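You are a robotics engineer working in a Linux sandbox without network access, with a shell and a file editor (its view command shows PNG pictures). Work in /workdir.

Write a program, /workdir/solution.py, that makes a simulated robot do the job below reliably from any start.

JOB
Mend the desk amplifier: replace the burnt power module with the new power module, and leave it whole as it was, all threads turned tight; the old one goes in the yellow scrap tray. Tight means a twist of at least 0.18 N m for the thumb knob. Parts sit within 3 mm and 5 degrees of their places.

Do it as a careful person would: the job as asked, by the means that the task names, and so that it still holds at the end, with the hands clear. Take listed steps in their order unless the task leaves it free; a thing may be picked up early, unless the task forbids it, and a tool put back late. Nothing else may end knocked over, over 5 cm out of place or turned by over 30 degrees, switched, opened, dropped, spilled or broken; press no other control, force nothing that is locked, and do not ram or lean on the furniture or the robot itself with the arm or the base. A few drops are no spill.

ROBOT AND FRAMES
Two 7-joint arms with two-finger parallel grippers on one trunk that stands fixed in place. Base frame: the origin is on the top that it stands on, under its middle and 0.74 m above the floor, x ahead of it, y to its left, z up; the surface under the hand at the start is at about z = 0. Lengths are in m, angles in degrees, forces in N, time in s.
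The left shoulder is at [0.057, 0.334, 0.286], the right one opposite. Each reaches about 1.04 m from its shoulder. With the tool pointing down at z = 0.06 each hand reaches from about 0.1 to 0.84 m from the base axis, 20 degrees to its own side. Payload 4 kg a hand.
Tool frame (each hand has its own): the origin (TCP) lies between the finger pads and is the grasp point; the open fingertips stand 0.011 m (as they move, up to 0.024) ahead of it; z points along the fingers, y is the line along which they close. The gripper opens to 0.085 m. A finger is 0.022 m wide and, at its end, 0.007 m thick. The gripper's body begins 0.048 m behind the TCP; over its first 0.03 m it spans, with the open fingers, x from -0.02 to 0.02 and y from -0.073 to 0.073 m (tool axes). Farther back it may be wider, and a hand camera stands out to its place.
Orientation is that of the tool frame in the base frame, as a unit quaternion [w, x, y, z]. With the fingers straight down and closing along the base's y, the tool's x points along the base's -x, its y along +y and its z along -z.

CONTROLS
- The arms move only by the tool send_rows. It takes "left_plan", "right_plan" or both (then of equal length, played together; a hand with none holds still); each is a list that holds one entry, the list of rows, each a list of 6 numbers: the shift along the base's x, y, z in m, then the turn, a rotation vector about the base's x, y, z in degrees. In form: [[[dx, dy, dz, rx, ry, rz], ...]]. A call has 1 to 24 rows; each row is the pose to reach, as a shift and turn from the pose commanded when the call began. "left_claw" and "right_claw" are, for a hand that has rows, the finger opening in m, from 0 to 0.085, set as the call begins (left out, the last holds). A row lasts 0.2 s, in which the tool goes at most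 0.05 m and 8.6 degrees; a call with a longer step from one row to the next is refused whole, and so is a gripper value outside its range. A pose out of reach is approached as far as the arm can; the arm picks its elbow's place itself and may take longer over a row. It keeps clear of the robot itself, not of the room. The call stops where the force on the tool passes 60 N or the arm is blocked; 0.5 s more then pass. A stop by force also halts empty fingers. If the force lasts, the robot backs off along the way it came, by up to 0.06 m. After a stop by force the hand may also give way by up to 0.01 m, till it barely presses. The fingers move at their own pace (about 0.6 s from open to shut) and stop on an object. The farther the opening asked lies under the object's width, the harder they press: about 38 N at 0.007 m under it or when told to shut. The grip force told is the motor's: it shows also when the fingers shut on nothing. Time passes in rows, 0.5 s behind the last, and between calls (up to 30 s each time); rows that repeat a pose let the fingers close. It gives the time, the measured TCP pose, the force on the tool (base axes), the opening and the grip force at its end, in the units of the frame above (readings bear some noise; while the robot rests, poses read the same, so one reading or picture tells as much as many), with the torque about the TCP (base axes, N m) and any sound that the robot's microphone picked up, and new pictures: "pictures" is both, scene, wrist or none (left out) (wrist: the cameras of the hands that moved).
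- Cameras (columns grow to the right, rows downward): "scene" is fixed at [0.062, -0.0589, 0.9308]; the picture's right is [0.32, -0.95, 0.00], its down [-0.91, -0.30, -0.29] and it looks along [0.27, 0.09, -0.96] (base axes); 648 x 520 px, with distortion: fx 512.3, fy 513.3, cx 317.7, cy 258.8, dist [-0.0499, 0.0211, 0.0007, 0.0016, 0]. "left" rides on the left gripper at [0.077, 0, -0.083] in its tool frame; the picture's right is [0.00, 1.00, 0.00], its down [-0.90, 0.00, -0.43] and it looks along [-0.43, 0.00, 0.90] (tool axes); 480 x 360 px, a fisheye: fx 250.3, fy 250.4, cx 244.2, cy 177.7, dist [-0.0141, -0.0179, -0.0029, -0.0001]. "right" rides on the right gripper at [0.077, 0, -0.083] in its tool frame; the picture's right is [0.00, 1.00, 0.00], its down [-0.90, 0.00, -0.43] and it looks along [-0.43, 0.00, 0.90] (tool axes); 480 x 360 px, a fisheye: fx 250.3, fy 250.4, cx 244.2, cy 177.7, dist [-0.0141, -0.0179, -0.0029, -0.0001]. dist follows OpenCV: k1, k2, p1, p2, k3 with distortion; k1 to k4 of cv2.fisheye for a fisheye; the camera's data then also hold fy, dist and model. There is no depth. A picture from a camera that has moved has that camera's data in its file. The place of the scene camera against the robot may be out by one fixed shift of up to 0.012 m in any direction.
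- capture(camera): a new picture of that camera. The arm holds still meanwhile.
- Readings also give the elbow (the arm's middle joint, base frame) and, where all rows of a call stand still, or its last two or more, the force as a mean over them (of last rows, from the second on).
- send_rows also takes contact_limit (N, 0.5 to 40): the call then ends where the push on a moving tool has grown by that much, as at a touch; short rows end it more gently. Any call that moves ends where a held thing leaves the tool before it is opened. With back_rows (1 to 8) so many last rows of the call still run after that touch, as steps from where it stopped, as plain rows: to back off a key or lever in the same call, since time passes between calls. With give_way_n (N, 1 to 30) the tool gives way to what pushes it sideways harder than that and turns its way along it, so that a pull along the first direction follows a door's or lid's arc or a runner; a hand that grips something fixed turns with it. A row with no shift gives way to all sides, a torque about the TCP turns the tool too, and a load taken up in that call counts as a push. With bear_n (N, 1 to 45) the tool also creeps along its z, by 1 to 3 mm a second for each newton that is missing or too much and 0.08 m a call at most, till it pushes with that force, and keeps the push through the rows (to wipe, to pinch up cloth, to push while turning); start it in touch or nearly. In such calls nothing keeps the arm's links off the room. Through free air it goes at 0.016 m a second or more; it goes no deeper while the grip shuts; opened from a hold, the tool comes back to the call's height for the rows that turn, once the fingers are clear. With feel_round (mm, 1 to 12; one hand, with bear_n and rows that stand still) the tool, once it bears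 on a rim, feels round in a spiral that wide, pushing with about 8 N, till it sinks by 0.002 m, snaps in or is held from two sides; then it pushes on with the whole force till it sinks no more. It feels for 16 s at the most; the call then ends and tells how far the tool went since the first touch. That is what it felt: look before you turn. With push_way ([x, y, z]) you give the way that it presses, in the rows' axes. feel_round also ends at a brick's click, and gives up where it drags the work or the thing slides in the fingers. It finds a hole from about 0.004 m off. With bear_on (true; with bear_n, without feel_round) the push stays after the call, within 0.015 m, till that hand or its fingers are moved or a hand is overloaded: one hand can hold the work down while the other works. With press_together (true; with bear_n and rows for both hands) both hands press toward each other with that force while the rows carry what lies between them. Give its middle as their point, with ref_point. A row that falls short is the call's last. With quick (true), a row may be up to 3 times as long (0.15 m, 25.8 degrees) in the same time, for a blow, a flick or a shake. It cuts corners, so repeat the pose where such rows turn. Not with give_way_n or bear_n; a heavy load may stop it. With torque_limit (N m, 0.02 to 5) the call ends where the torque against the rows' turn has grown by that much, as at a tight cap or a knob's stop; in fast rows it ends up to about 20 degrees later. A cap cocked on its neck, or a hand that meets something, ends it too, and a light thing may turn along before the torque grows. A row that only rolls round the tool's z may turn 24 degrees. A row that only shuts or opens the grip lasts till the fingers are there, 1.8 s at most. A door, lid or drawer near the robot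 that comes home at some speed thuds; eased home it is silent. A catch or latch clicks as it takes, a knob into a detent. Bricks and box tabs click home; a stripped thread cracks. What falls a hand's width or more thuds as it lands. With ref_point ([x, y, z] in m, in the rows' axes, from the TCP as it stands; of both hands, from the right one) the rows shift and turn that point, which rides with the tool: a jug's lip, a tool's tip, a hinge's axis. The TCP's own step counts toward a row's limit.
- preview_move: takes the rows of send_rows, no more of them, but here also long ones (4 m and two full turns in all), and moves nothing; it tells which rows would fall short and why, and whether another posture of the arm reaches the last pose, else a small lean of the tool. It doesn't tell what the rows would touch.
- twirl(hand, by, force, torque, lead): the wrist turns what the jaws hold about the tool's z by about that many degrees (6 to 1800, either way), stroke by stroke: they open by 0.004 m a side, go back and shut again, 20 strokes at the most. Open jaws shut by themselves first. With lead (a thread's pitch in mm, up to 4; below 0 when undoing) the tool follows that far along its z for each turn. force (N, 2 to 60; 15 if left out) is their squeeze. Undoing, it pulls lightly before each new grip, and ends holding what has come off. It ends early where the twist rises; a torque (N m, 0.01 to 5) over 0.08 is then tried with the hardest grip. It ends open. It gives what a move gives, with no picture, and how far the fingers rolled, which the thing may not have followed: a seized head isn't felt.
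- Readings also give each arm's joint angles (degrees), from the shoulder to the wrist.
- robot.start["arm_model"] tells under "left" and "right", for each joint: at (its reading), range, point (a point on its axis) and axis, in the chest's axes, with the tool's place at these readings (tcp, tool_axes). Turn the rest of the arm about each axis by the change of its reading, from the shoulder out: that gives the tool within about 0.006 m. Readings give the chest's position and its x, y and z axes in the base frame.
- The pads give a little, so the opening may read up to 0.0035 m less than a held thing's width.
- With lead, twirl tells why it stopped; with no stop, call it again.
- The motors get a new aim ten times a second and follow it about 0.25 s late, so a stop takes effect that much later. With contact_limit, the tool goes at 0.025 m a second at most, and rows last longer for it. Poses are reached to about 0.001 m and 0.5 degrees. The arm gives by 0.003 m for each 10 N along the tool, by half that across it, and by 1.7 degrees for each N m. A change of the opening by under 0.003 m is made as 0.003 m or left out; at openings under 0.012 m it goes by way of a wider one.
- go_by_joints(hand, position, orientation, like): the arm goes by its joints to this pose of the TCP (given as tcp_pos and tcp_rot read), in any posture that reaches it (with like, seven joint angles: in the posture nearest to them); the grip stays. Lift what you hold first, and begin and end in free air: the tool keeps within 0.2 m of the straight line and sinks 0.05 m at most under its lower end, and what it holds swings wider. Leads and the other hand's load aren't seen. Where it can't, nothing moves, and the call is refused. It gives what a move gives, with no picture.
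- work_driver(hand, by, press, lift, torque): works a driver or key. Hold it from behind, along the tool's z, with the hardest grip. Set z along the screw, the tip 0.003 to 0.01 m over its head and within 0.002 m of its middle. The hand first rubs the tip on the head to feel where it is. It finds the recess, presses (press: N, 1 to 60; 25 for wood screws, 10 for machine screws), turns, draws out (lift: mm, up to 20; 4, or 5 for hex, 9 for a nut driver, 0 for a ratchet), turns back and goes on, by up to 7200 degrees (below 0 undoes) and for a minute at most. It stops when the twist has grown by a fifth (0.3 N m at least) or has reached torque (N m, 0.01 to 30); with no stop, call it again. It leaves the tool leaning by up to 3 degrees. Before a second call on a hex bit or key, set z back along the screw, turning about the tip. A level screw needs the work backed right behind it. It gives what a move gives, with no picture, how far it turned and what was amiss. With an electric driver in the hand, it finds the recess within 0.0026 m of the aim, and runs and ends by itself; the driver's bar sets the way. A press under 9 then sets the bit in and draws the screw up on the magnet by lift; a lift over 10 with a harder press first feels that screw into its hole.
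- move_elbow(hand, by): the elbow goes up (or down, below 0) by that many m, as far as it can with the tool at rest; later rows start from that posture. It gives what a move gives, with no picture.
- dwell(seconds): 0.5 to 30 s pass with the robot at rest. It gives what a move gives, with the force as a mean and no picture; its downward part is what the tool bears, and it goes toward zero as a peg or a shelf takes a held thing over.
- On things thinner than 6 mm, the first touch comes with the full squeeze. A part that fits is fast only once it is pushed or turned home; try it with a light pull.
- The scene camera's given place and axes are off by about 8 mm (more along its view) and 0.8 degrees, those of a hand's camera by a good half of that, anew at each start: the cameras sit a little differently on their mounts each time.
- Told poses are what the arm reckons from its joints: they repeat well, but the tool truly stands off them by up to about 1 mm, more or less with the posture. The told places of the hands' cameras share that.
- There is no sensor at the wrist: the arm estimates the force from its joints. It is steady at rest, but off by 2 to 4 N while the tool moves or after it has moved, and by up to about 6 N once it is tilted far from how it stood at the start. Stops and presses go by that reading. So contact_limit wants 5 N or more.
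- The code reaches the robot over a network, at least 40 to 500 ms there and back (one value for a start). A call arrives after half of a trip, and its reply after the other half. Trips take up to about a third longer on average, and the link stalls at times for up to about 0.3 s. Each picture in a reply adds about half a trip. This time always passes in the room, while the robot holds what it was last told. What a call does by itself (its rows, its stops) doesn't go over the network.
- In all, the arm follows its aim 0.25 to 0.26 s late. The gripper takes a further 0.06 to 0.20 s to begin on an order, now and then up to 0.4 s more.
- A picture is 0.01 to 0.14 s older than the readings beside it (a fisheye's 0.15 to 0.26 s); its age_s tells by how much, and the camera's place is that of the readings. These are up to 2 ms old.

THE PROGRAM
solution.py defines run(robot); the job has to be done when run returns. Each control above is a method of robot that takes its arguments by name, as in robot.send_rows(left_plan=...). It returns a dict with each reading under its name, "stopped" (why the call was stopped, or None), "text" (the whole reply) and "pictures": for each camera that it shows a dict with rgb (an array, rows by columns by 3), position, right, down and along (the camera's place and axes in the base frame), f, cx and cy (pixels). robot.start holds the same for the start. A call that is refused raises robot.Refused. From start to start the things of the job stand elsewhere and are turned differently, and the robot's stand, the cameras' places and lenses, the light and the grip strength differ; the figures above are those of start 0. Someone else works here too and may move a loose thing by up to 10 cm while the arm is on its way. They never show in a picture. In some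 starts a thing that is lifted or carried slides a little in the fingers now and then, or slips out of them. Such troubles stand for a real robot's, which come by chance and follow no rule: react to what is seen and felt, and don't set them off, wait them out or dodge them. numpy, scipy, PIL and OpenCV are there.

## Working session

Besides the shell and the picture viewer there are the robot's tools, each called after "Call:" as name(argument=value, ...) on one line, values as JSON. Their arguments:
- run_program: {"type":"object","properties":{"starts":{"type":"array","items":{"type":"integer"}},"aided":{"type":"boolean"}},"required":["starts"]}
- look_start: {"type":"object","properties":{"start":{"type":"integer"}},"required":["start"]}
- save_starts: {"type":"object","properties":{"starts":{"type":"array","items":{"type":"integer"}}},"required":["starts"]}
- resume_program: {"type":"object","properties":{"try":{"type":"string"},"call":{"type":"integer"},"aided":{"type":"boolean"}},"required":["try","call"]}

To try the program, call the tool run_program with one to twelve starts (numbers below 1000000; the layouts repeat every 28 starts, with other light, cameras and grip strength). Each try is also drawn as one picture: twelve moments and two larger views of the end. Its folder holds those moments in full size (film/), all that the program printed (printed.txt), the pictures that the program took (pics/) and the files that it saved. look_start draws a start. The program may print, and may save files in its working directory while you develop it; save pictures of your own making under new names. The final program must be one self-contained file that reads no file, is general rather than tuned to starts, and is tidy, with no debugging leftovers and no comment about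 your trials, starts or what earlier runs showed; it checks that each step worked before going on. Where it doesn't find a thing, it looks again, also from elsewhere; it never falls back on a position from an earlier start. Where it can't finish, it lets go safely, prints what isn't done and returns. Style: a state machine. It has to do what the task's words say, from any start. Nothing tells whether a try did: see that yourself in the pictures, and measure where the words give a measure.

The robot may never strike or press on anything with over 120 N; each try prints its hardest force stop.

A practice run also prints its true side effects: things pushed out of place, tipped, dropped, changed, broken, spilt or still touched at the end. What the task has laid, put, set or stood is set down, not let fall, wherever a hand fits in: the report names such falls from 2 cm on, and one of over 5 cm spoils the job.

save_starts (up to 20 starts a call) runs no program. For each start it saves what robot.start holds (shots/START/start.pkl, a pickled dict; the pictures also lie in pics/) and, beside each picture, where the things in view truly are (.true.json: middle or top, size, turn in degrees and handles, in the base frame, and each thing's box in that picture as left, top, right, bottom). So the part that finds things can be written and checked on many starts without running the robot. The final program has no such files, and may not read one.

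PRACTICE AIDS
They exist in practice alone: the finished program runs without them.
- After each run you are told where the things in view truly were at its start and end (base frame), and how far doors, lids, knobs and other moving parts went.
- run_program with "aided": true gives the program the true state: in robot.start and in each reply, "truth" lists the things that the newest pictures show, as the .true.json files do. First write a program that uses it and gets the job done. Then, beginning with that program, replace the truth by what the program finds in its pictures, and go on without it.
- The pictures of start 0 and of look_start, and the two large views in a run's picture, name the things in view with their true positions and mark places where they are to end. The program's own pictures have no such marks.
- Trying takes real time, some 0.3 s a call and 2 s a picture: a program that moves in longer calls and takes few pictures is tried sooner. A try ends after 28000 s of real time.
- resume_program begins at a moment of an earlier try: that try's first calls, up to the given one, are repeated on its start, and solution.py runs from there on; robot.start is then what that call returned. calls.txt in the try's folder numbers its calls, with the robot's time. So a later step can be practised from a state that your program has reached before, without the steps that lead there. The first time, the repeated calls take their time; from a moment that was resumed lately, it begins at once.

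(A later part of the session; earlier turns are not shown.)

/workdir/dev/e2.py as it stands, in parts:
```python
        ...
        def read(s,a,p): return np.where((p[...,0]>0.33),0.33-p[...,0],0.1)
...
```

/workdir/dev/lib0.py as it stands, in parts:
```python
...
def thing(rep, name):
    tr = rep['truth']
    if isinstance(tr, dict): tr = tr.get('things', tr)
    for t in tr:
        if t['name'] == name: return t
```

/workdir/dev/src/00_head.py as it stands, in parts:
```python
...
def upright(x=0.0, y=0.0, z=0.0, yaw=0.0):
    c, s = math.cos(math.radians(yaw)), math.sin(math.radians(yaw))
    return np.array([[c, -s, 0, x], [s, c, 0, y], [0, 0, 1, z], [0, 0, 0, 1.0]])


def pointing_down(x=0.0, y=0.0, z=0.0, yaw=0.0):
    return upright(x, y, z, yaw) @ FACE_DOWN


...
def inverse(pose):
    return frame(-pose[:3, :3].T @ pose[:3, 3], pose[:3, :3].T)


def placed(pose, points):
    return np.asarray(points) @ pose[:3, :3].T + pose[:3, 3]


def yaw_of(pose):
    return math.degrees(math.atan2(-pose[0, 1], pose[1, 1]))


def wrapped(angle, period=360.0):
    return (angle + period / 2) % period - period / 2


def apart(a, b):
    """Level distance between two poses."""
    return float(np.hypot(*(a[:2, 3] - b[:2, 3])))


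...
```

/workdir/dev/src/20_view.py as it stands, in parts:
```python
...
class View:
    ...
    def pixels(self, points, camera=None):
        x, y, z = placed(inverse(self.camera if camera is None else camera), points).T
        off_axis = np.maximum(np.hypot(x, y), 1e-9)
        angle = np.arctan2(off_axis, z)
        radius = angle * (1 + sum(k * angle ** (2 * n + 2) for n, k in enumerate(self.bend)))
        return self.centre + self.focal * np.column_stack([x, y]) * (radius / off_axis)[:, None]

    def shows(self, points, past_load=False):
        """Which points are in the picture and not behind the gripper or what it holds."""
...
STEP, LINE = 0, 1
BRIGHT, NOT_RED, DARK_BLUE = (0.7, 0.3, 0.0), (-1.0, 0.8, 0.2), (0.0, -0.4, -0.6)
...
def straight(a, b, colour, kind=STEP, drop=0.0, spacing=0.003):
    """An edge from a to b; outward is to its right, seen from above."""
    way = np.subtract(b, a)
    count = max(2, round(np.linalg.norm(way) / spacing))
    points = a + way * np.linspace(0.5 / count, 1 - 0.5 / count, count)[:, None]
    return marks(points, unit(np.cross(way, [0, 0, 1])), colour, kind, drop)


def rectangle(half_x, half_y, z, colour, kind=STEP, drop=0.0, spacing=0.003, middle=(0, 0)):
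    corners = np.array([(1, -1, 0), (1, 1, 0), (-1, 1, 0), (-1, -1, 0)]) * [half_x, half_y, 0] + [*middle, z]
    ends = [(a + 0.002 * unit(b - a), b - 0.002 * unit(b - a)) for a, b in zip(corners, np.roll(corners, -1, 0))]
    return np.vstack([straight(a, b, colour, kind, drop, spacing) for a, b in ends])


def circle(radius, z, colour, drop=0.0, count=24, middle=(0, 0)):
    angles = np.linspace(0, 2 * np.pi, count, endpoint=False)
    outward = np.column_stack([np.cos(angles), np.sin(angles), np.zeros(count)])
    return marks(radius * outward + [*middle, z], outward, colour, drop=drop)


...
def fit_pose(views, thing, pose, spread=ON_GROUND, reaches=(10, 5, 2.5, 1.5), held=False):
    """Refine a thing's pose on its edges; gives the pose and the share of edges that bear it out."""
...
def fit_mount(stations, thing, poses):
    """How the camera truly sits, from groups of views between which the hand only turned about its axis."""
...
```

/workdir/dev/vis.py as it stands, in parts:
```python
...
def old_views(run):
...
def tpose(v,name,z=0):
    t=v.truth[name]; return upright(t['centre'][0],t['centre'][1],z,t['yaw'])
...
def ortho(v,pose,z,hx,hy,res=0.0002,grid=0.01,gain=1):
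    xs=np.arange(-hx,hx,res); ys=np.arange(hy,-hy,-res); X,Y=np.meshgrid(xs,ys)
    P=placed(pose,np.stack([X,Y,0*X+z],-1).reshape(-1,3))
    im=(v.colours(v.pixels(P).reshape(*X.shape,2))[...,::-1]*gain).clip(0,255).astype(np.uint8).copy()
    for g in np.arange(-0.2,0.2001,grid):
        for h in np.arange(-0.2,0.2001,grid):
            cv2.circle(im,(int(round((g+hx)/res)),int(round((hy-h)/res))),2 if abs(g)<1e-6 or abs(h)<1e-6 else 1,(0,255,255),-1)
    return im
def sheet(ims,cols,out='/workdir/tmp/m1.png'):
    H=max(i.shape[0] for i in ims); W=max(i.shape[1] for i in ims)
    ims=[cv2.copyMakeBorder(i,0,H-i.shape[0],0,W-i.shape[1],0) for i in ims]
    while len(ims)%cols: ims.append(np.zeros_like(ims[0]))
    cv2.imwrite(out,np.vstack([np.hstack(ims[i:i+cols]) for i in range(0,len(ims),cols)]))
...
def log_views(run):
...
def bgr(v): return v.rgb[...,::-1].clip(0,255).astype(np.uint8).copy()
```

View /workdir/tmp/m1.png

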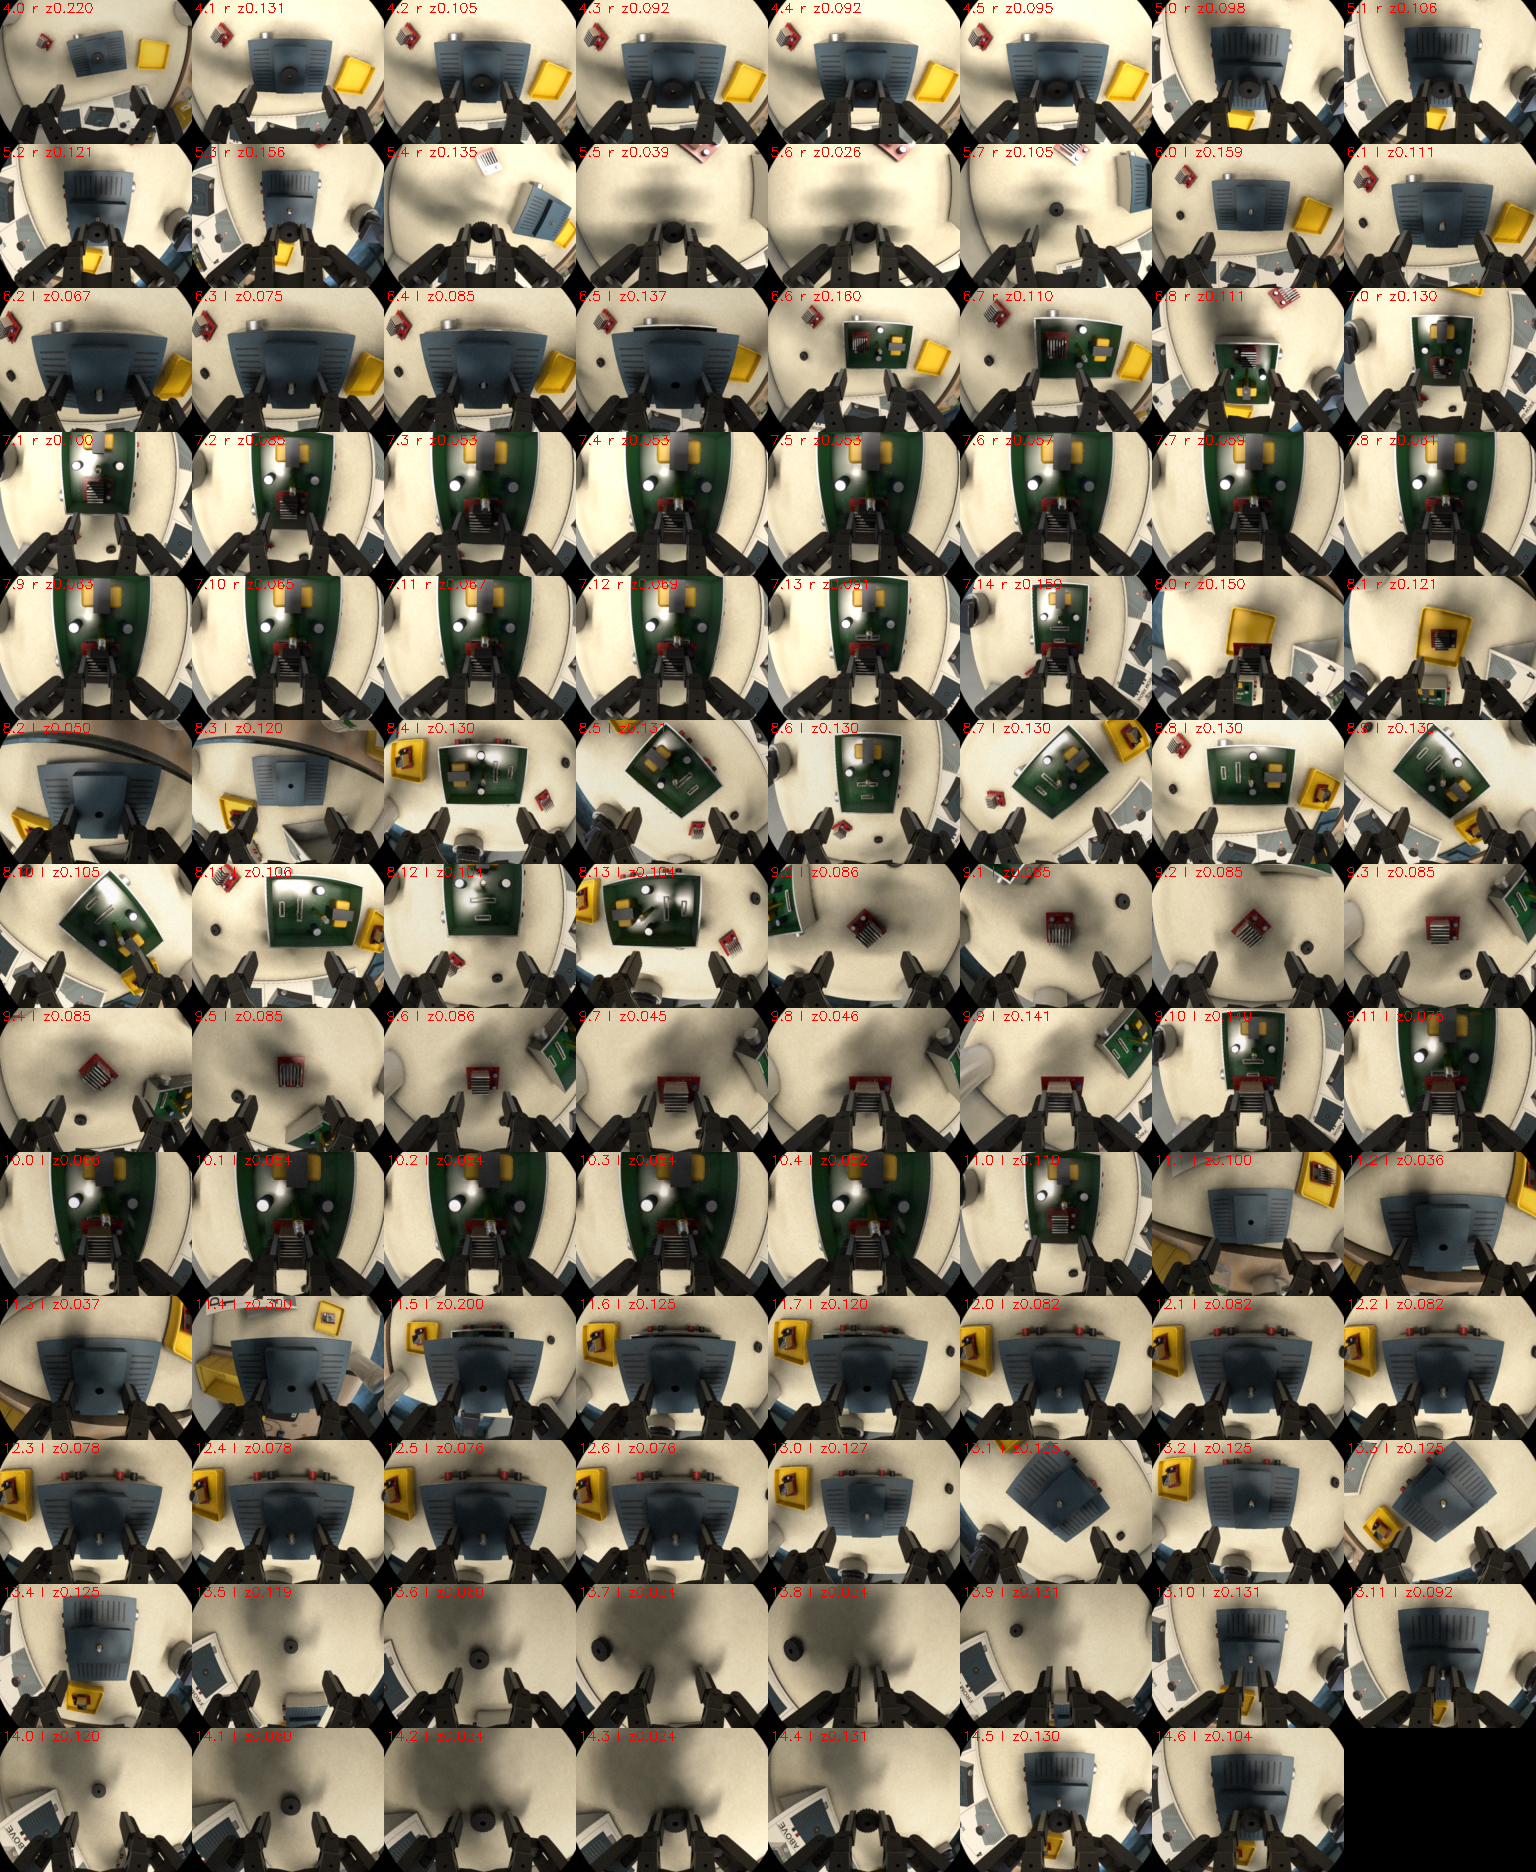

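```bash
cd /workdir && cat > tmp/o5.py <<'E'
exec(open('/workdir/dev/vis.py').read())
V={r:old_views(f'{r:03d}_start0') for r in (5,6,8,9,13,14)}
ims=[]
v=V[6][6]; ims.append(ortho(v,tpose(v,'amplifier case'),0.03,0.085,0.06,0.0003))
v=V[8][8]; ims.append(ortho(v,tpose(v,'amplifier case'),0.03,0.085,0.06,0.0003))
v=V[8][1]; ims.append(ortho(v,tpose(v,'yellow scrap tray'),0.024,0.085,0.06,0.0003))
v=V[14][1]; ims.append(ortho(v,tpose(v,'thumb knob'),0.014,0.028,0.02,0.0001,gain=2))
v=V[14][4]; ims.append(cv2.resize((bgr(v)[140:300,130:360]*2.0).clip(0,255).astype(np.uint8),None,fx=2.45,fy=2.45,interpolation=cv2.INTER_CUBIC))
v=V[14][5]; ims.append(cv2.resize((bgr(v)[140:300,130:360]*2.0).clip(0,255).astype(np.uint8),None,fx=2.45,fy=2.45,interpolation=cv2.INTER_CUBIC))
sheet(ims,3)
E
python3 tmp/o5.py
```

```text
(no output)
```

View /workdir/tmp/m1.png

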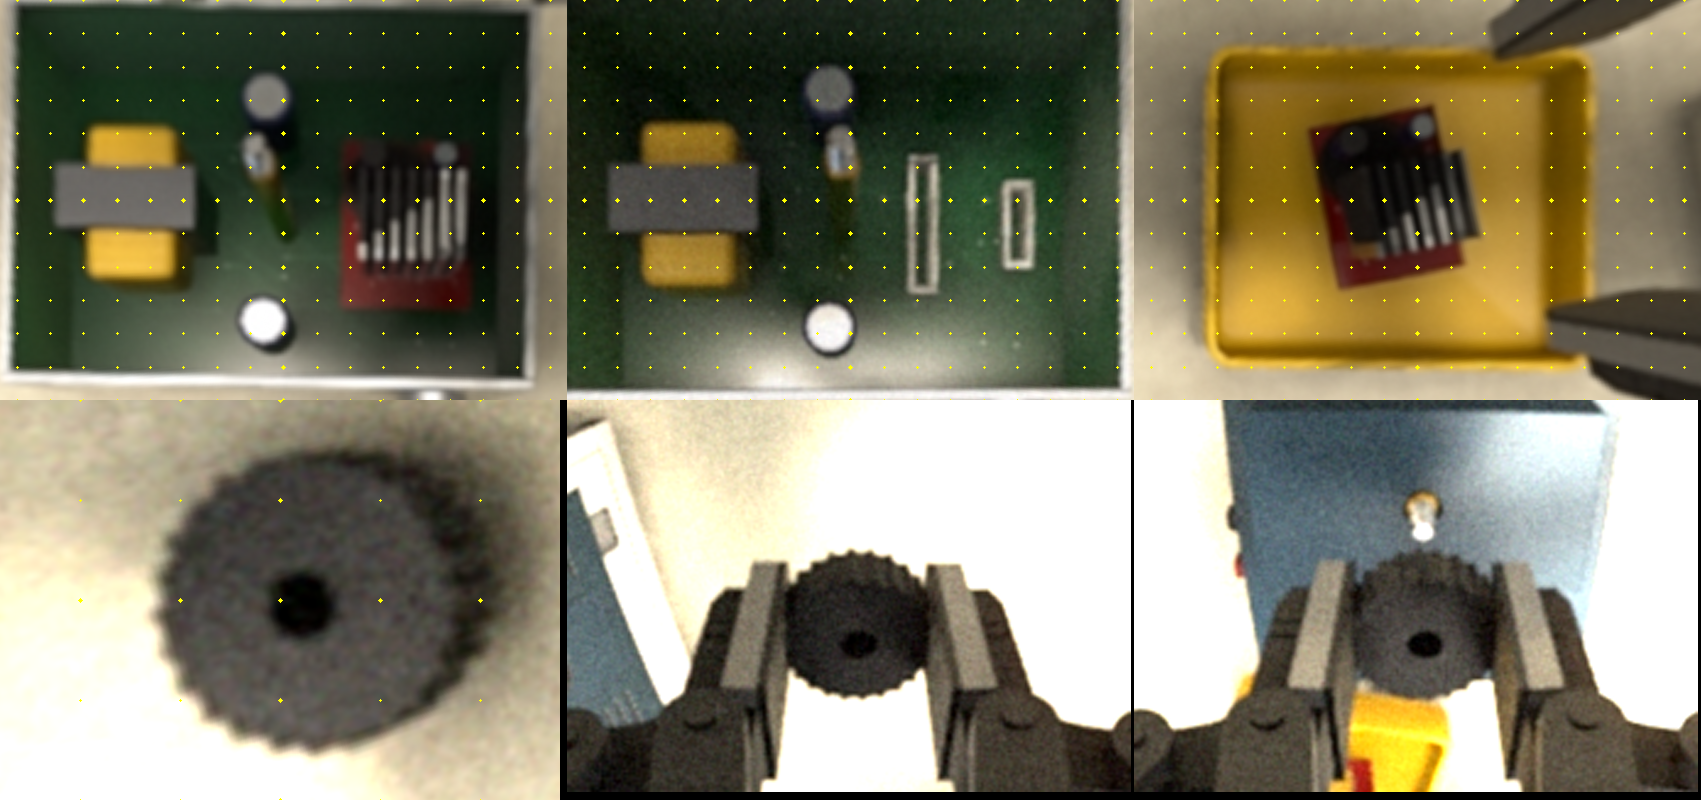

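```bash
cd /workdir && cat > dev/src/22_things.py <<'E'
# ---------------------------------------------------------------- the things

@dataclass(eq=False)
class Thing:
    """What a thing looks like, how it is held, and where it was seen last."""
    name: str
    size: tuple
    tint: tuple                 # mix of log colours that is 0 on the table and 1 or more on the thing
    level: float                # height at which that colour shows
    outline: np.ndarray
    details: np.ndarray = field(default_factory=lambda: np.zeros((0, 11)))
    solids: tuple = ()
    period: float = 180         # the least turn after which it looks the same; 0 if it is round
    badge: tuple = None         # a tint and points that bear it, to tell one end from the other
    grips: tuple = ()           # tool poses in its own frame, best first
    opening: float = 0.0
    width: float = 0.0
    pose: np.ndarray = None

    @property
    def edges(self):
        return np.vstack([self.outline, self.details])

    def footprint(self, margin=0.0):
        """Points spread over its foot."""
        x, y = (np.linspace(-1, 1, 2 + int(side / 0.012)) * (side / 2 + margin) for side in self.size[:2])
        return np.stack(np.meshgrid(x, y, [0.0]), axis=-1).reshape(-1, 3)

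    def balls(self, pose):
        """Balls along the rim of its foot."""
        half = np.array(self.size[:2]) / 2 - 0.005
        rim = rectangle(*half, 0.005, BRIGHT, spacing=0.025)[:, :3]
        corners = np.array([(1, 1, 0), (1, -1, 0), (-1, 1, 0), (-1, -1, 0)]) * [*half, 0] + [0, 0, 0.005]
        centres = placed(pose, np.vstack([rim, corners]))
        return np.column_stack([centres, np.full(len(centres), 0.005)])


YELLOW = (0.0, 1.4, -1.4)
LID_SEAT = upright(z=0.042)
KNOB_SEAT = upright(z=0.068)
MODULE_SEAT = upright(x=0.040, z=0.007)
STUD_TOP = 0.080


def make_case():
    windings = [(x, y, 0.03) for x in (-0.056, -0.048, -0.04) for y in (-0.016, 0.016)]
    return Thing("amplifier case", (0.15, 0.135, 0.05), (-1.6, 1.2, -0.3), 0.045,
                 rectangle(0.0722, 0.0522, 0.0495, (1.0, 0.0, 0.0)),
                 period=360, badge=(YELLOW, np.array(windings)))


def make_lid():
    vents = [straight((side * 0.038, y, 0.0116), (side * 0.064, y, 0.0116), DARK_BLUE, LINE, spacing=0.006)
             for side in (-1, 1) for y in np.linspace(-0.036, 0.036, 10)]
    return Thing("lid", (0.15, 0.11, 0.026), (-2.3, -0.3, 1.7), 0.013,
                 rectangle(0.075, 0.055, 0.011, BRIGHT, drop=0.003), np.vstack(vents),
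                 solids=(((-0.026, -0.045, 0.011), (0.026, 0.045, 0.026)),),
                 grips=tuple(pointing_down(z=0.0355, yaw=yaw) for yaw in (90, -90)), opening=0.075, width=0.052)


def make_knob():
    return Thing("thumb knob", (0.028, 0.028, 0.014), (-0.4, -0.4, -0.4), 0.011,
                 circle(0.0137, 0.014, BRIGHT, drop=0.014, count=36), period=0,
                 grips=tuple(pointing_down(z=0.0245, yaw=yaw) for yaw in range(0, 360, 45)),
                 opening=0.05, width=0.027)


def make_module(name):
    fins = [straight((x, -0.017, 0.035), (x, 0.009, 0.035), BRIGHT, LINE, spacing=0.004)
            for x in np.linspace(-0.0142, 0.0142, 7)]
    capacitors = [circle(0.0035, 0.021, np.negative(BRIGHT), count=10, middle=(x, 0.019)) for x in (-0.011, 0.011)]
    return Thing(name, (0.042, 0.054, 0.035), (4.0, -5.0, 1.0), 0.011,
                 rectangle(0.0208, 0.0268, 0.0106, NOT_RED, drop=0.0016), np.vstack(fins + capacitors),
                 solids=(((-0.015, -0.017, 0.0106), (0.015, 0.009, 0.0345)),), period=360,
                 grips=tuple(pointing_down(y=-0.004, z=0.046, yaw=yaw) for yaw in (0, 180)),
                 opening=0.046, width=0.0258)


def make_tray():
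    return Thing("scrap tray", (0.12, 0.10, 0.024), YELLOW, 0.02,
                 rectangle(0.06, 0.05, 0.024, (-0.3, -0.5, 1.0), drop=0.006))


E
cat > dev/src/24_find.py <<'E'
# ---------------------------------------------------------------- finding

class Grid:
    """Square cells over a part of the table."""

    def __init__(self, middle, half, cell):
        self.cell = cell
        x, y = (centre + np.arange(-reach, reach, cell) for centre, reach in zip(middle, half))
        self.points = np.stack(np.meshgrid(x, y, [0.0], indexing="ij"), axis=-1)[:, :, 0]

    def project(self, view, height):
        """The view's log colours at the cells, lifted to that height, and which cells it shows."""
        points = self.points.reshape(-1, 3) + [0, 0, height]
        colours = view.colours(view.pixels(points).reshape(*self.points.shape[:2], 2))
        return log_colour(colours), view.shows(points).reshape(self.points.shape[:2])

    def covered_by(self, thing, margin):
        inside = np.abs(placed(inverse(thing.pose), self.points)[..., :2]) < np.array(thing.size[:2]) / 2 + margin
        return inside.all(axis=2)

    def read(self, values, points):
        index = np.rint((points[..., :2] - self.points[0, 0, :2]) / self.cell).astype(int)
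        index = np.clip(index, 0, np.array(values.shape) - 1)
        return values[index[..., 0], index[..., 1]]


WORK_AREA = Grid((0.17, 0.0), (0.15, 0.3), 0.01)
GROUND = Grid((0.2, 0.0), (0.36, 0.48), 0.003)


def log_colour(colours):
    return np.log(np.maximum(colours, 0) + 8)


def table_colour(view):
    """The log colour of the bare table: the brighter part of what the view shows of the work area."""
    logs, seen = WORK_AREA.project(view, 0.0)
    logs = logs[seen] if seen.sum() > 60 else log_colour(view.rgb[:180:6, ::6]).reshape(-1, 3)
    brightness = logs.mean(axis=1)
    low, high = np.percentile(brightness, [45, 85])
    return np.median(logs[(brightness >= low) & (brightness <= high)], axis=0)


def template(thing, yaw, cell):
    """Weights that reward the thing's colour on its foot and any other in a band around it."""
    half = np.array(thing.size[:2]) / 2 if thing.period == 0 else np.abs(thing.outline[:, :2]).max(axis=0)
    band = 0.008 + 0.15 * half.min()
    count = int(np.hypot(*(half + band)) / cell)
    steps = np.arange(-count, count + 1) * cell
    points = placed(upright(yaw=-yaw), np.stack(np.meshgrid(steps, steps, [0.0], indexing="ij"), axis=-1)[:, :, 0])
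    if thing.period == 0:
        beyond = np.linalg.norm(points, axis=2) - half[0]
    else:
        beyond = (np.abs(points[..., :2]) - half).max(axis=2)
    inside, around = beyond < 0, (beyond > 0.001) & (beyond < band)
    return np.float32(0.5 * inside / inside.sum() - 0.5 * around / around.sum())


def likely_poses(thing, views, grid, height, others, count):
    """The places where the colours best fit the thing's shape, with a score of at most 1."""
    total, seen_by = 0.0, 0
    for view in views:
        logs, seen = grid.project(view, height + thing.level)
        total = total + seen * (2 * np.clip((logs - table_colour(view)) @ thing.tint, 0, 1) - 1)
        seen_by = seen_by + seen
    likeness = np.float32(total / np.maximum(seen_by, 1))
    for other in others:
        likeness[grid.covered_by(other, 0.008)] = -1
    yaws = np.arange(0, 180, 6) if thing.period else [0]
    scores = np.array([cv2.filter2D(likeness, -1, template(thing, yaw, grid.cell), borderType=cv2.BORDER_CONSTANT)
                       for yaw in yaws])
    best = scores.max(axis=0)
    for _ in range(count):
        cell = np.unravel_index(best.argmax(), best.shape)
        if best[cell] < 0.12:
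            return
        yield upright(*grid.points[cell][:2], height, yaws[scores[:, cell[0], cell[1]].argmax()]), best[cell]
        best[np.linalg.norm(grid.points - grid.points[cell], axis=2) < 0.7 * thing.size[0]] = -1


def badge_score(thing, view, pose):
    if thing.badge is None:
        return 0.0
    tint, points = thing.badge[0], placed(pose, thing.badge[1])
    logs = log_colour(view.colours(view.pixels(points)[None])[0]) - table_colour(view)
    return float(np.mean(np.clip(logs @ tint, 0, 1) * view.shows(points)))


def fit_either_way(thing, view, guess):
    """The best fit near the guess, tried with the thing turned each way that its outline allows."""
    turns = {0: [0], 180: [0], 360: [0, 180]}[thing.period]
    if thing.period and thing.size[0] < 0.06:
        turns = [turn + extra for turn in turns for extra in (0, -20, 20, 90)]
    fits = [fit_pose([view], thing, guess @ upright(yaw=turn)) for turn in turns]
    return max(fits, key=lambda fit: fit[1] + 0.3 * badge_score(thing, view, fit[0]))


def find(thing, views, grid, height=0.0, others=(), count=3):
    """The pose of the thing in these views, or None."""
    best, best_merit = None, 0.0
    for guess, score in likely_poses(thing, views, grid, height, others, count):
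        rim = placed(guess, thing.outline[:, :3])
        shown = sorted(views, key=lambda view: -view.shows(rim).mean())[:4]
        fits = [fit_either_way(thing, view, guess) for view in shown if view.shows(rim).mean() > 0.3]
        fits = [(pose, support) for pose, support in fits if apart(pose, guess) < 0.02]
        if fits:
            pose, support = max(fits, key=lambda fit: fit[1])
            if support > 0.4 and score + support > best_merit:
                best, best_merit = pose, score + support
    return best


def open_ground(views, things):
    """For each cell of GROUND, its distance to the nearest spot not seen to be bare table or one of the things."""
    known = np.any([GROUND.covered_by(thing, 0.03) for thing in things], axis=0)
    bare = known.copy()
    disc = cv2.getStructuringElement(cv2.MORPH_ELLIPSE, (7, 7))
    for view in views:
        logs, seen = GROUND.project(view, 0.0)
        logs = cv2.GaussianBlur(logs - table_colour(view), (0, 0), 0.7).astype(np.float32)
        brightness = logs.mean(axis=2)
        plain = np.abs(logs - brightness[..., None]).max(axis=2) < 0.06
        plain &= cv2.morphologyEx(brightness, cv2.MORPH_GRADIENT, np.ones((3, 3))) < 0.11
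        plain &= brightness > -0.8
        labels = cv2.connectedComponents(cv2.erode(np.uint8(plain & seen | known), disc), connectivity=4)[1]
        bare |= cv2.dilate(np.uint8(np.isin(labels, labels[known & (labels > 0)])), disc) > 0
    inside, outside = (cv2.distanceTransform(np.uint8(mask), cv2.DIST_L2, 5) for mask in (bare, ~bare))
    return (inside - outside) * GROUND.cell


E
cat > tmp/f1.py <<'E'
exec(open('/workdir/dev/vis.py').read())
import time
ims=[]
for k in (2,4,7,13,21,25):
    al=log_views(f'018_start{k}'); vs=[v for v in al if v.tag=='survey']
    lid,tray,mod=make_lid(),make_tray(),make_module('m'); out='%2d'%k
    done=[]
    for th,h,n in ((lid,0.042,'amplifier lid'),(tray,0,'yellow scrap tray'),(mod,0,'new power module')):
        t=time.time()
        c=list(likely_poses(th,vs,GROUND,h,done,3))
        th.pose=find(th,vs,GROUND,h,done); T=tpose(al[-1],n)
        if th.pose is None: out+=' | NONE'; continue
        done.append(th)
        out+=' | %s %.1fmm %.0f %s %.1fs'%(th.name,apart(th.pose,T)*1e3,wrapped(yaw_of(th.pose)-yaw_of(T),th.period),[round(float(s),2) for p,s in c],time.time()-t)
    print(out)
    f=open_ground(vs,done)
    im=np.exp(GROUND.project(vs[0],0)[0]).clip(0,255)[...,::-1].astype(np.uint8).copy()
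    im[(f>0)&(f<0.004)]=(0,0,255); im[(f>0.04)&(f<0.043)]=(0,255,0); im[f<0]//=2
    ims.append(cv2.resize(im[::-1,::-1],None,fx=1.5,fy=1.5))
sheet(ims,3)
E
python3 tmp/f1.py
```

```text
 2 | lid 8.7mm -0 [0.73, 0.5, 0.37] 0.9s | scrap tray 12.4mm -0 [0.75, 0.23, 0.22] 1.0s | m 8.8mm 1 [0.48, 0.35, 0.31] 1.0s
 4 | lid 6.9mm -1 [0.73, 0.53, 0.37] 0.8s | scrap tray 7.5mm -1 [0.81, 0.21, 0.19] 0.9s | m 2.5mm -0 [0.4, 0.34, 0.32] 1.0s
 7 | lid 6.5mm 0 [0.67, 0.45, 0.36] 0.8s | scrap tray 13.8mm 0 [0.75, 0.22, 0.2] 0.8s | m 3.9mm 1 [0.45, 0.36, 0.31] 0.9s
13 | lid 4.9mm -0 [0.71, 0.54, 0.42] 0.8s | scrap tray 4.1mm -0 [0.84, 0.22, 0.18] 0.8s | m 3.6mm 180 [0.58, 0.36, 0.32] 0.9s
21 | lid 8.6mm 1 [0.7, 0.47, 0.32] 0.8s | scrap tray 10.0mm 0 [0.75, 0.23, 0.2] 0.8s | m 8.4mm 1 [0.46, 0.35, 0.33] 0.9s
25 | lid 3.0mm -0 [0.76, 0.5, 0.37] 0.8s | scrap tray 6.6mm -0 [0.9, 0.25, 0.22] 0.8s | m 7.4mm -0 [0.62, 0.32, 0.31] 0.8s
```

View /workdir/tmp/m1.png

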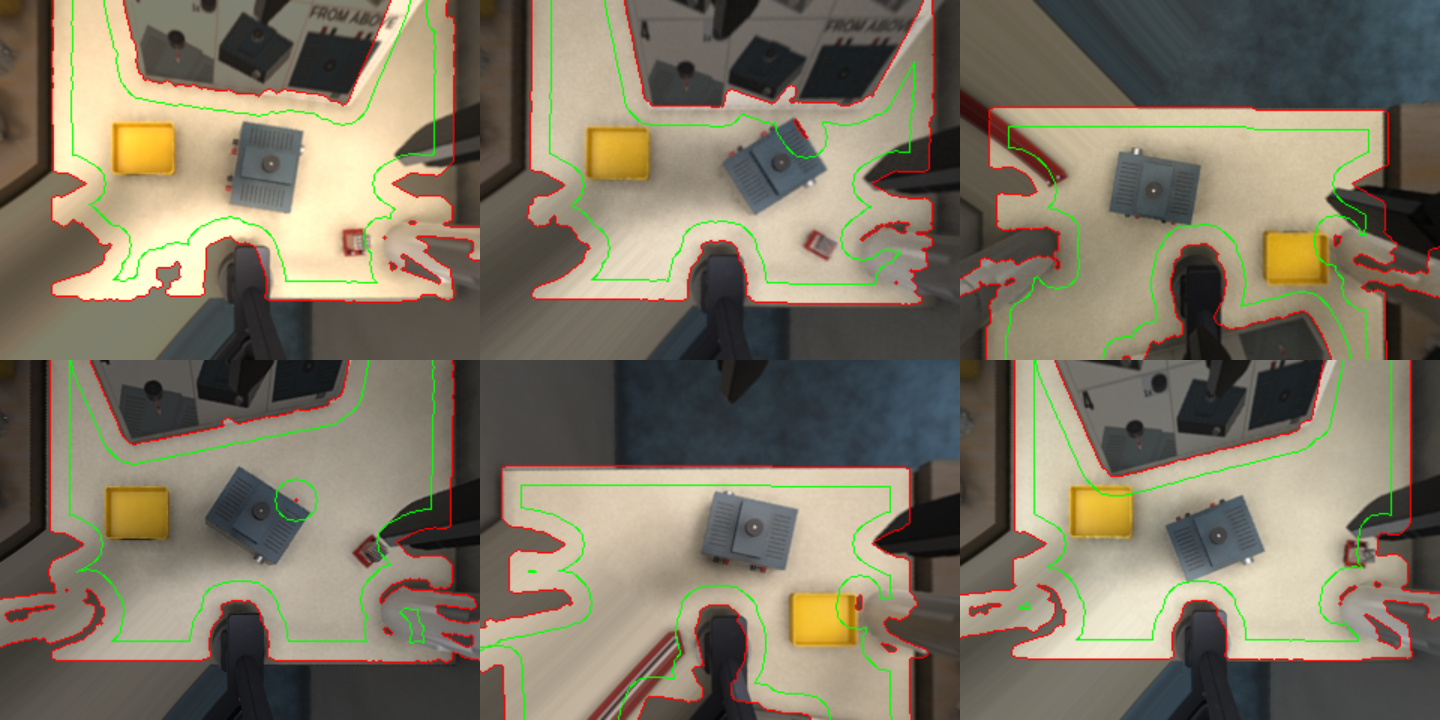

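```bash
cd /workdir && cat > tmp/f2.py <<'E'
exec(open('/workdir/dev/vis.py').read())
import time
V={r:old_views(f'{r:03d}_start0') for r in range(4,15)}
def test(th,n,h,ids):
    out=[]
    for r,i in ids:
        v=V[r][i]
        if n not in v.truth: out.append('%d.%d notruth'%(r,i)); continue
        T=tpose(v,n); g=Grid(T[:2,3]+[0.03,0.02],(0.16,0.16),0.002)
        t=time.time(); p=find(th,[v],g,h); c=list(likely_poses(th,[v],g,h,(),2))
        if p is None: out.append('%d.%d NONE %s'%(r,i,[round(float(s),2) for _,s in c])); continue
        s=fit_pose([v],th,p,reaches=(1.5,))[1]
        out.append('%d.%d %.1fmm %.0f s%.2f c%.2f'%(r,i,apart(p,T)*1e3,wrapped(yaw_of(p)-yaw_of(T),th.period or 1),s,c[0][1]))
    print(th.name,'%.2fs'%(time.time()-t)); print('   '+' | '.join(out))
test(make_lid(),'amplifier lid',0.042,[(4,0),(4,1),(4,2),(4,3),(5,0),(5,2),(5,3),(5,4),(6,0),(6,1),(13,0),(13,1),(13,3),(13,10),(14,5)])
test(make_lid(),'amplifier lid',0.0,[(8,3),(11,1),(11,2)])
test(make_case(),'amplifier case',0.0,[(6,6),(6,7),(6,8),(7,0),(7,1),(7,2),(7,14),(8,4),(8,5),(8,7),(8,10),(8,12),(8,13),(9,10),(9,11),(11,0),(9,9)])
test(make_module('m'),'new power module',0.0,[(4,0),(4,1),(5,4),(5,7),(6,0),(6,6),(6,8),(8,4),(8,5),(8,13)]+[(9,i) for i in range(8)])
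test(make_module('old'),'burnt power module',0.004,[(8,1),(8,4),(8,7),(8,8),(11,1),(13,2),(13,3)])
test(make_knob(),'thumb knob',0.0,[(5,7),(6,0),(6,1),(8,4),(8,12),(9,1),(9,2),(9,3),(13,5),(13,6),(13,7),(13,9),(14,0),(14,1),(14,2)])
test(make_tray(),'yellow scrap tray',0.0,[(4,0),(4,1),(6,0),(8,0),(8,1),(8,4),(11,4),(13,3)])
for k in (4,7,13,21):
    V[k+100]=log_views(f'018_start{k}')
test(make_module('m'),'new power module',0.0,[(k+100,i) for k in (4,7,13,21) for i in (-2,-1)])
E
python3 tmp/f2.py
```

```text
lid 0.24s
   4.0 3.9mm -1 s0.54 c0.81 | 4.1 NONE [0.68, 0.15] | 4.2 NONE [0.53] | 4.3 NONE [0.47] | 5.0 NONE [0.55, 0.14] | 5.2 201.5mm -71 s0.44 c0.55 | 5.3 2.2mm -1 s0.44 c0.56 | 5.4 3.8mm -1 s0.47 c0.66 | 6.0 3.8mm -0 s0.47 c0.77 | 6.1 6.9mm -0 s0.40 c0.64 | 13.0 5.1mm -1 s0.48 c0.65 | 13.1 NONE [0.78, 0.13] | 13.3 209.4mm 9 s0.65 c0.76 | 13.10 193.8mm 18 s0.42 c0.59 | 14.5 6.6mm 0 s0.46 c0.60
lid 0.22s
   8.3 7.0mm 0 s0.56 c0.69 | 11.1 5.7mm -0 s0.48 c0.53 | 11.2 NONE [0.47]
amplifier case 0.21s
   6.6 4.1mm -1 s0.59 c0.67 | 6.7 3.1mm -1 s0.62 c0.64 | 6.8 4.5mm -1 s0.60 c0.36 | 7.0 NONE [0.55, 0.14] | 7.1 7.3mm -1 s0.59 c0.43 | 7.2 8.9mm -1 s0.65 c0.48 | 7.14 2.8mm -0 s0.59 c0.50 | 8.4 7.7mm 0 s0.54 c0.55 | 8.5 8.7mm 0 s0.54 c0.63 | 8.7 NONE [0.59, 0.15] | 8.10 6.5mm 0 s0.61 c0.46 | 8.12 27.1mm -90 s0.55 c0.45 | 8.13 8.6mm 0 s0.57 c0.50 | 9.10 32.7mm 0 s0.57 c0.40 | 9.11 NONE [0.4] | 11.0 NONE [0.42, 0.18] | 9.9 18.9mm -90 s0.72 c0.52
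m 0.24s
   4.0 6.5mm -0 s0.91 c0.62 | 4.1 5.5mm -0 s0.82 c0.68 | 5.4 NONE [0.26, 0.24] | 5.7 1.1mm -1 s0.59 c0.20 | 6.0 5.2mm 0 s0.87 c0.64 | 6.6 6.3mm -1 s0.76 c0.61 | 6.8 144.1mm -41 s0.90 c0.50 | 8.4 8.7mm 1 s0.81 c0.69 | 8.5 4.8mm 1 s0.83 c0.57 | 8.13 6.9mm -180 s0.72 c0.61 | 9.0 4.9mm -1 s0.65 c0.52 | 9.1 NONE [0.5, 0.29] | 9.2 5.8mm -0 s0.55 c0.54 | 9.3 5.2mm 0 s0.54 c0.56 | 9.4 3.6mm 0 s0.48 c0.53 | 9.5 4.3mm 1 s0.40 c0.46 | 9.6 4.9mm 0 s0.57 c0.54 | 9.7 3.6mm -0 s0.43 c0.37
old 0.27s
   8.1 NONE [0.48, 0.26] | 8.4 7.9mm -0 s0.61 c0.56 | 8.7 18.9mm 90 s0.77 c0.38 | 8.8 10.3mm -1 s0.51 c0.56 | 11.1 8.7mm 180 s0.57 c0.45 | 13.2 8.4mm -1 s0.59 c0.56 | 13.3 4.1mm -1 s0.51 c0.38
thumb knob 0.07s
   5.7 4.5mm 0 s0.61 c0.36 | 6.0 4.6mm 0 s0.86 c0.68 | 6.1 6.1mm 0 s1.00 c0.70 | 8.4 15.4mm 0 s1.00 c0.52 | 8.12 7.2mm 0 s0.64 c0.50 | 9.1 11.0mm -0 s0.92 c0.70 | 9.2 9.6mm -0 s0.89 c0.61 | 9.3 7.1mm 0 s0.75 c0.61 | 13.5 4.0mm -0 s0.81 c0.47 | 13.6 169.4mm 0 s0.59 c0.34 | 13.7 7.0mm -0 s0.69 c0.47 | 13.9 NONE [0.38, 0.36] | 14.0 3.3mm -0 s0.81 c0.36 | 14.1 2.1mm -0 s0.44 c0.33 | 14.2 NONE [0.33, 0.27]
scrap tray 0.21s
   4.0 5.4mm -0 s0.73 c0.89 | 4.1 12.8mm -1 s0.59 c0.74 | 6.0 10.7mm -0 s0.70 c0.68 | 8.0 3.1mm -0 s0.57 c0.63 | 8.1 3.4mm -1 s0.54 c0.69 | 8.4 8.1mm 1 s0.55 c0.53 | 11.4 7.9mm 0 s0.73 c0.60 | 13.3 45.0mm 0 s0.43 c0.41
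m 0.25s
   104.-2 4.6mm -0 s0.94 c0.59 | 104.-1 4.9mm -0 s0.91 c0.56 | 107.-2 2.5mm 0 s0.94 c0.45 | 107.-1 1.9mm 0 s0.89 c0.43 | 113.-2 4.3mm -0 s0.99 c0.60 | 113.-1 4.6mm -0 s0.96 c0.53 | 121.-2 3.7mm 0 s0.99 c0.53 | 121.-1 4.0mm 1 s0.97 c0.47
```

```bash
cd /workdir && python3 - <<'E'
s=open('tmp/f2.py').read()
s=s.replace("def test(","""lid=make_lid()
for h,ids in (('left',[(13,0),(13,1),(13,2),(13,3),(13,4),(6,0)]),('right',[(4,0),(4,1),(5,3),(5,2)])):
    vs=[V[r][i] for r,i in ids]
    groups=[vs[:5],vs[5:]] if h=='left' else [vs]
    for it in range(2):
        STUB[h].mount,s=fit_mount(groups,lid,[tpose(g[0],'amplifier lid',0.042) for g in groups]); print(h,s,STUB[h].mount[:3,3])
def test(""",1)
s=s.replace("for k in (4,7,13,21):\n    V[k+100]=log_views(f'018_start{k}')\n","").replace("test(make_module('m'),'new power module',0.0,[(k+100,i) for k in (4,7,13,21) for i in (-2,-1)])","")
open('tmp/f2.py','w').write(s)
E
python3 tmp/f2.py
```

```text
left 0.9335302806499262 [-0.0011  0.002   0.007 ]
left 0.9337260677466863 [-0.0011  0.0019  0.007 ]
right 0.9033412887828163 [ 0.002   0.0028 -0.0051]
right 0.906288532675709 [ 0.002   0.0028 -0.0051]
lid 0.23s
   4.0 0.5mm -1 s1.00 c0.81 | 4.1 0.5mm -0 s0.98 c0.71 | 4.2 0.9mm -1 s0.97 c0.52 | 4.3 0.9mm -1 s0.97 c0.45 | 5.0 0.6mm -1 s0.90 c0.51 | 5.2 0.4mm -1 s0.82 c0.53 | 5.3 11.2mm -1 s0.63 c0.55 | 5.4 0.3mm -1 s0.98 c0.65 | 6.0 1.2mm -0 s0.98 c0.81 | 6.1 0.9mm -0 s0.95 c0.68 | 13.0 0.6mm -0 s0.98 c0.66 | 13.1 0.8mm -0 s0.93 c0.80 | 13.3 0.5mm -0 s0.95 c0.79 | 13.10 0.6mm -0 s0.90 c0.57 | 14.5 0.7mm -0 s0.76 c0.59
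lid 0.21s
   8.3 0.5mm 0 s0.91 c0.69 | 11.1 1.3mm 0 s0.95 c0.54 | 11.2 NONE [0.45]
amplifier case 0.22s
   6.6 1.8mm -1 s0.98 c0.64 | 6.7 1.2mm -1 s0.92 c0.59 | 6.8 NONE [0.35, 0.14] | 7.0 1.3mm -1 s0.93 c0.51 | 7.1 1.6mm -1 s1.00 c0.40 | 7.2 1.9mm -1 s1.00 c0.43 | 7.14 0.6mm -0 s0.92 c0.47 | 8.4 1.3mm 0 s0.99 c0.61 | 8.5 1.2mm 0 s1.00 c0.72 | 8.7 1.6mm 0 s1.00 c0.64 | 8.10 1.4mm 0 s1.00 c0.55 | 8.12 29.3mm -90 s0.55 c0.44 | 8.13 1.3mm 0 s1.00 c0.62 | 9.10 1.3mm 0 s0.92 c0.44 | 9.11 4.1mm 0 s1.00 c0.40 | 11.0 1.4mm 0 s0.99 c0.48 | 9.9 NONE [0.5, 0.14]
m 0.26s
   4.0 1.6mm -0 s0.94 c0.61 | 4.1 2.3mm -0 s0.88 c0.64 | 5.4 NONE [0.25, 0.25] | 5.7 22.9mm -0 s0.53 c0.22 | 6.0 1.9mm -0 s0.90 c0.64 | 6.6 0.9mm -0 s0.96 c0.60 | 6.8 2.1mm -1 s1.00 c0.48 | 8.4 0.8mm -179 s0.86 c0.70 | 8.5 1.6mm 0 s0.79 c0.64 | 8.13 0.4mm -180 s0.87 c0.56 | 9.0 1.0mm -0 s0.90 c0.55 | 9.1 0.5mm -0 s0.91 c0.51 | 9.2 0.5mm 0 s0.97 c0.56 | 9.3 0.9mm -0 s0.92 c0.59 | 9.4 1.4mm -0 s0.83 c0.54 | 9.5 1.3mm 0 s0.81 c0.50 | 9.6 1.0mm -0 s0.91 c0.54 | 9.7 1.6mm 0 s0.91 c0.38
old 0.23s
   8.1 1.5mm -1 s0.46 c0.49 | 8.4 2.1mm -1 s0.64 c0.58 | 8.7 8.2mm 90 s0.79 c0.37 | 8.8 4.0mm -1 s0.50 c0.57 | 11.1 1.2mm -0 s0.56 c0.50 | 13.2 2.4mm -1 s0.59 c0.56 | 13.3 3.3mm 179 s0.49 c0.37
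thumb knob 0.08s
   5.7 1.0mm 0 s0.89 c0.35 | 6.0 5.9mm 0 s0.78 c0.69 | 6.1 6.1mm 0 s0.94 c0.70 | 8.4 4.7mm 0 s0.58 c0.53 | 8.12 111.6mm -0 s0.47 c0.52 | 9.1 2.3mm 0 s0.83 c0.77 | 9.2 3.4mm 0 s0.64 c0.61 | 9.3 6.9mm 0 s0.56 c0.71 | 13.5 1.5mm -0 s0.94 c0.44 | 13.6 167.7mm 0 s0.62 c0.35 | 13.7 3.1mm -0 s0.64 c0.49 | 13.9 184.4mm 0 s0.42 c0.38 | 14.0 1.9mm 0 s0.94 c0.36 | 14.1 1.9mm -0 s0.78 c0.34 | 14.2 2.7mm 0 s0.72 c0.38
scrap tray 0.21s
   4.0 3.8mm -1 s0.81 c0.86 | 4.1 8.9mm -0 s0.70 c0.67 | 6.0 1.5mm -0 s0.78 c0.68 | 8.0 NONE [0.65, 0.18] | 8.1 2.0mm -0 s0.96 c0.62 | 8.4 6.7mm 0 s0.81 c0.55 | 11.4 2.3mm 0 s0.90 c0.65 | 13.3 46.1mm 0 s0.47 c0.38
```

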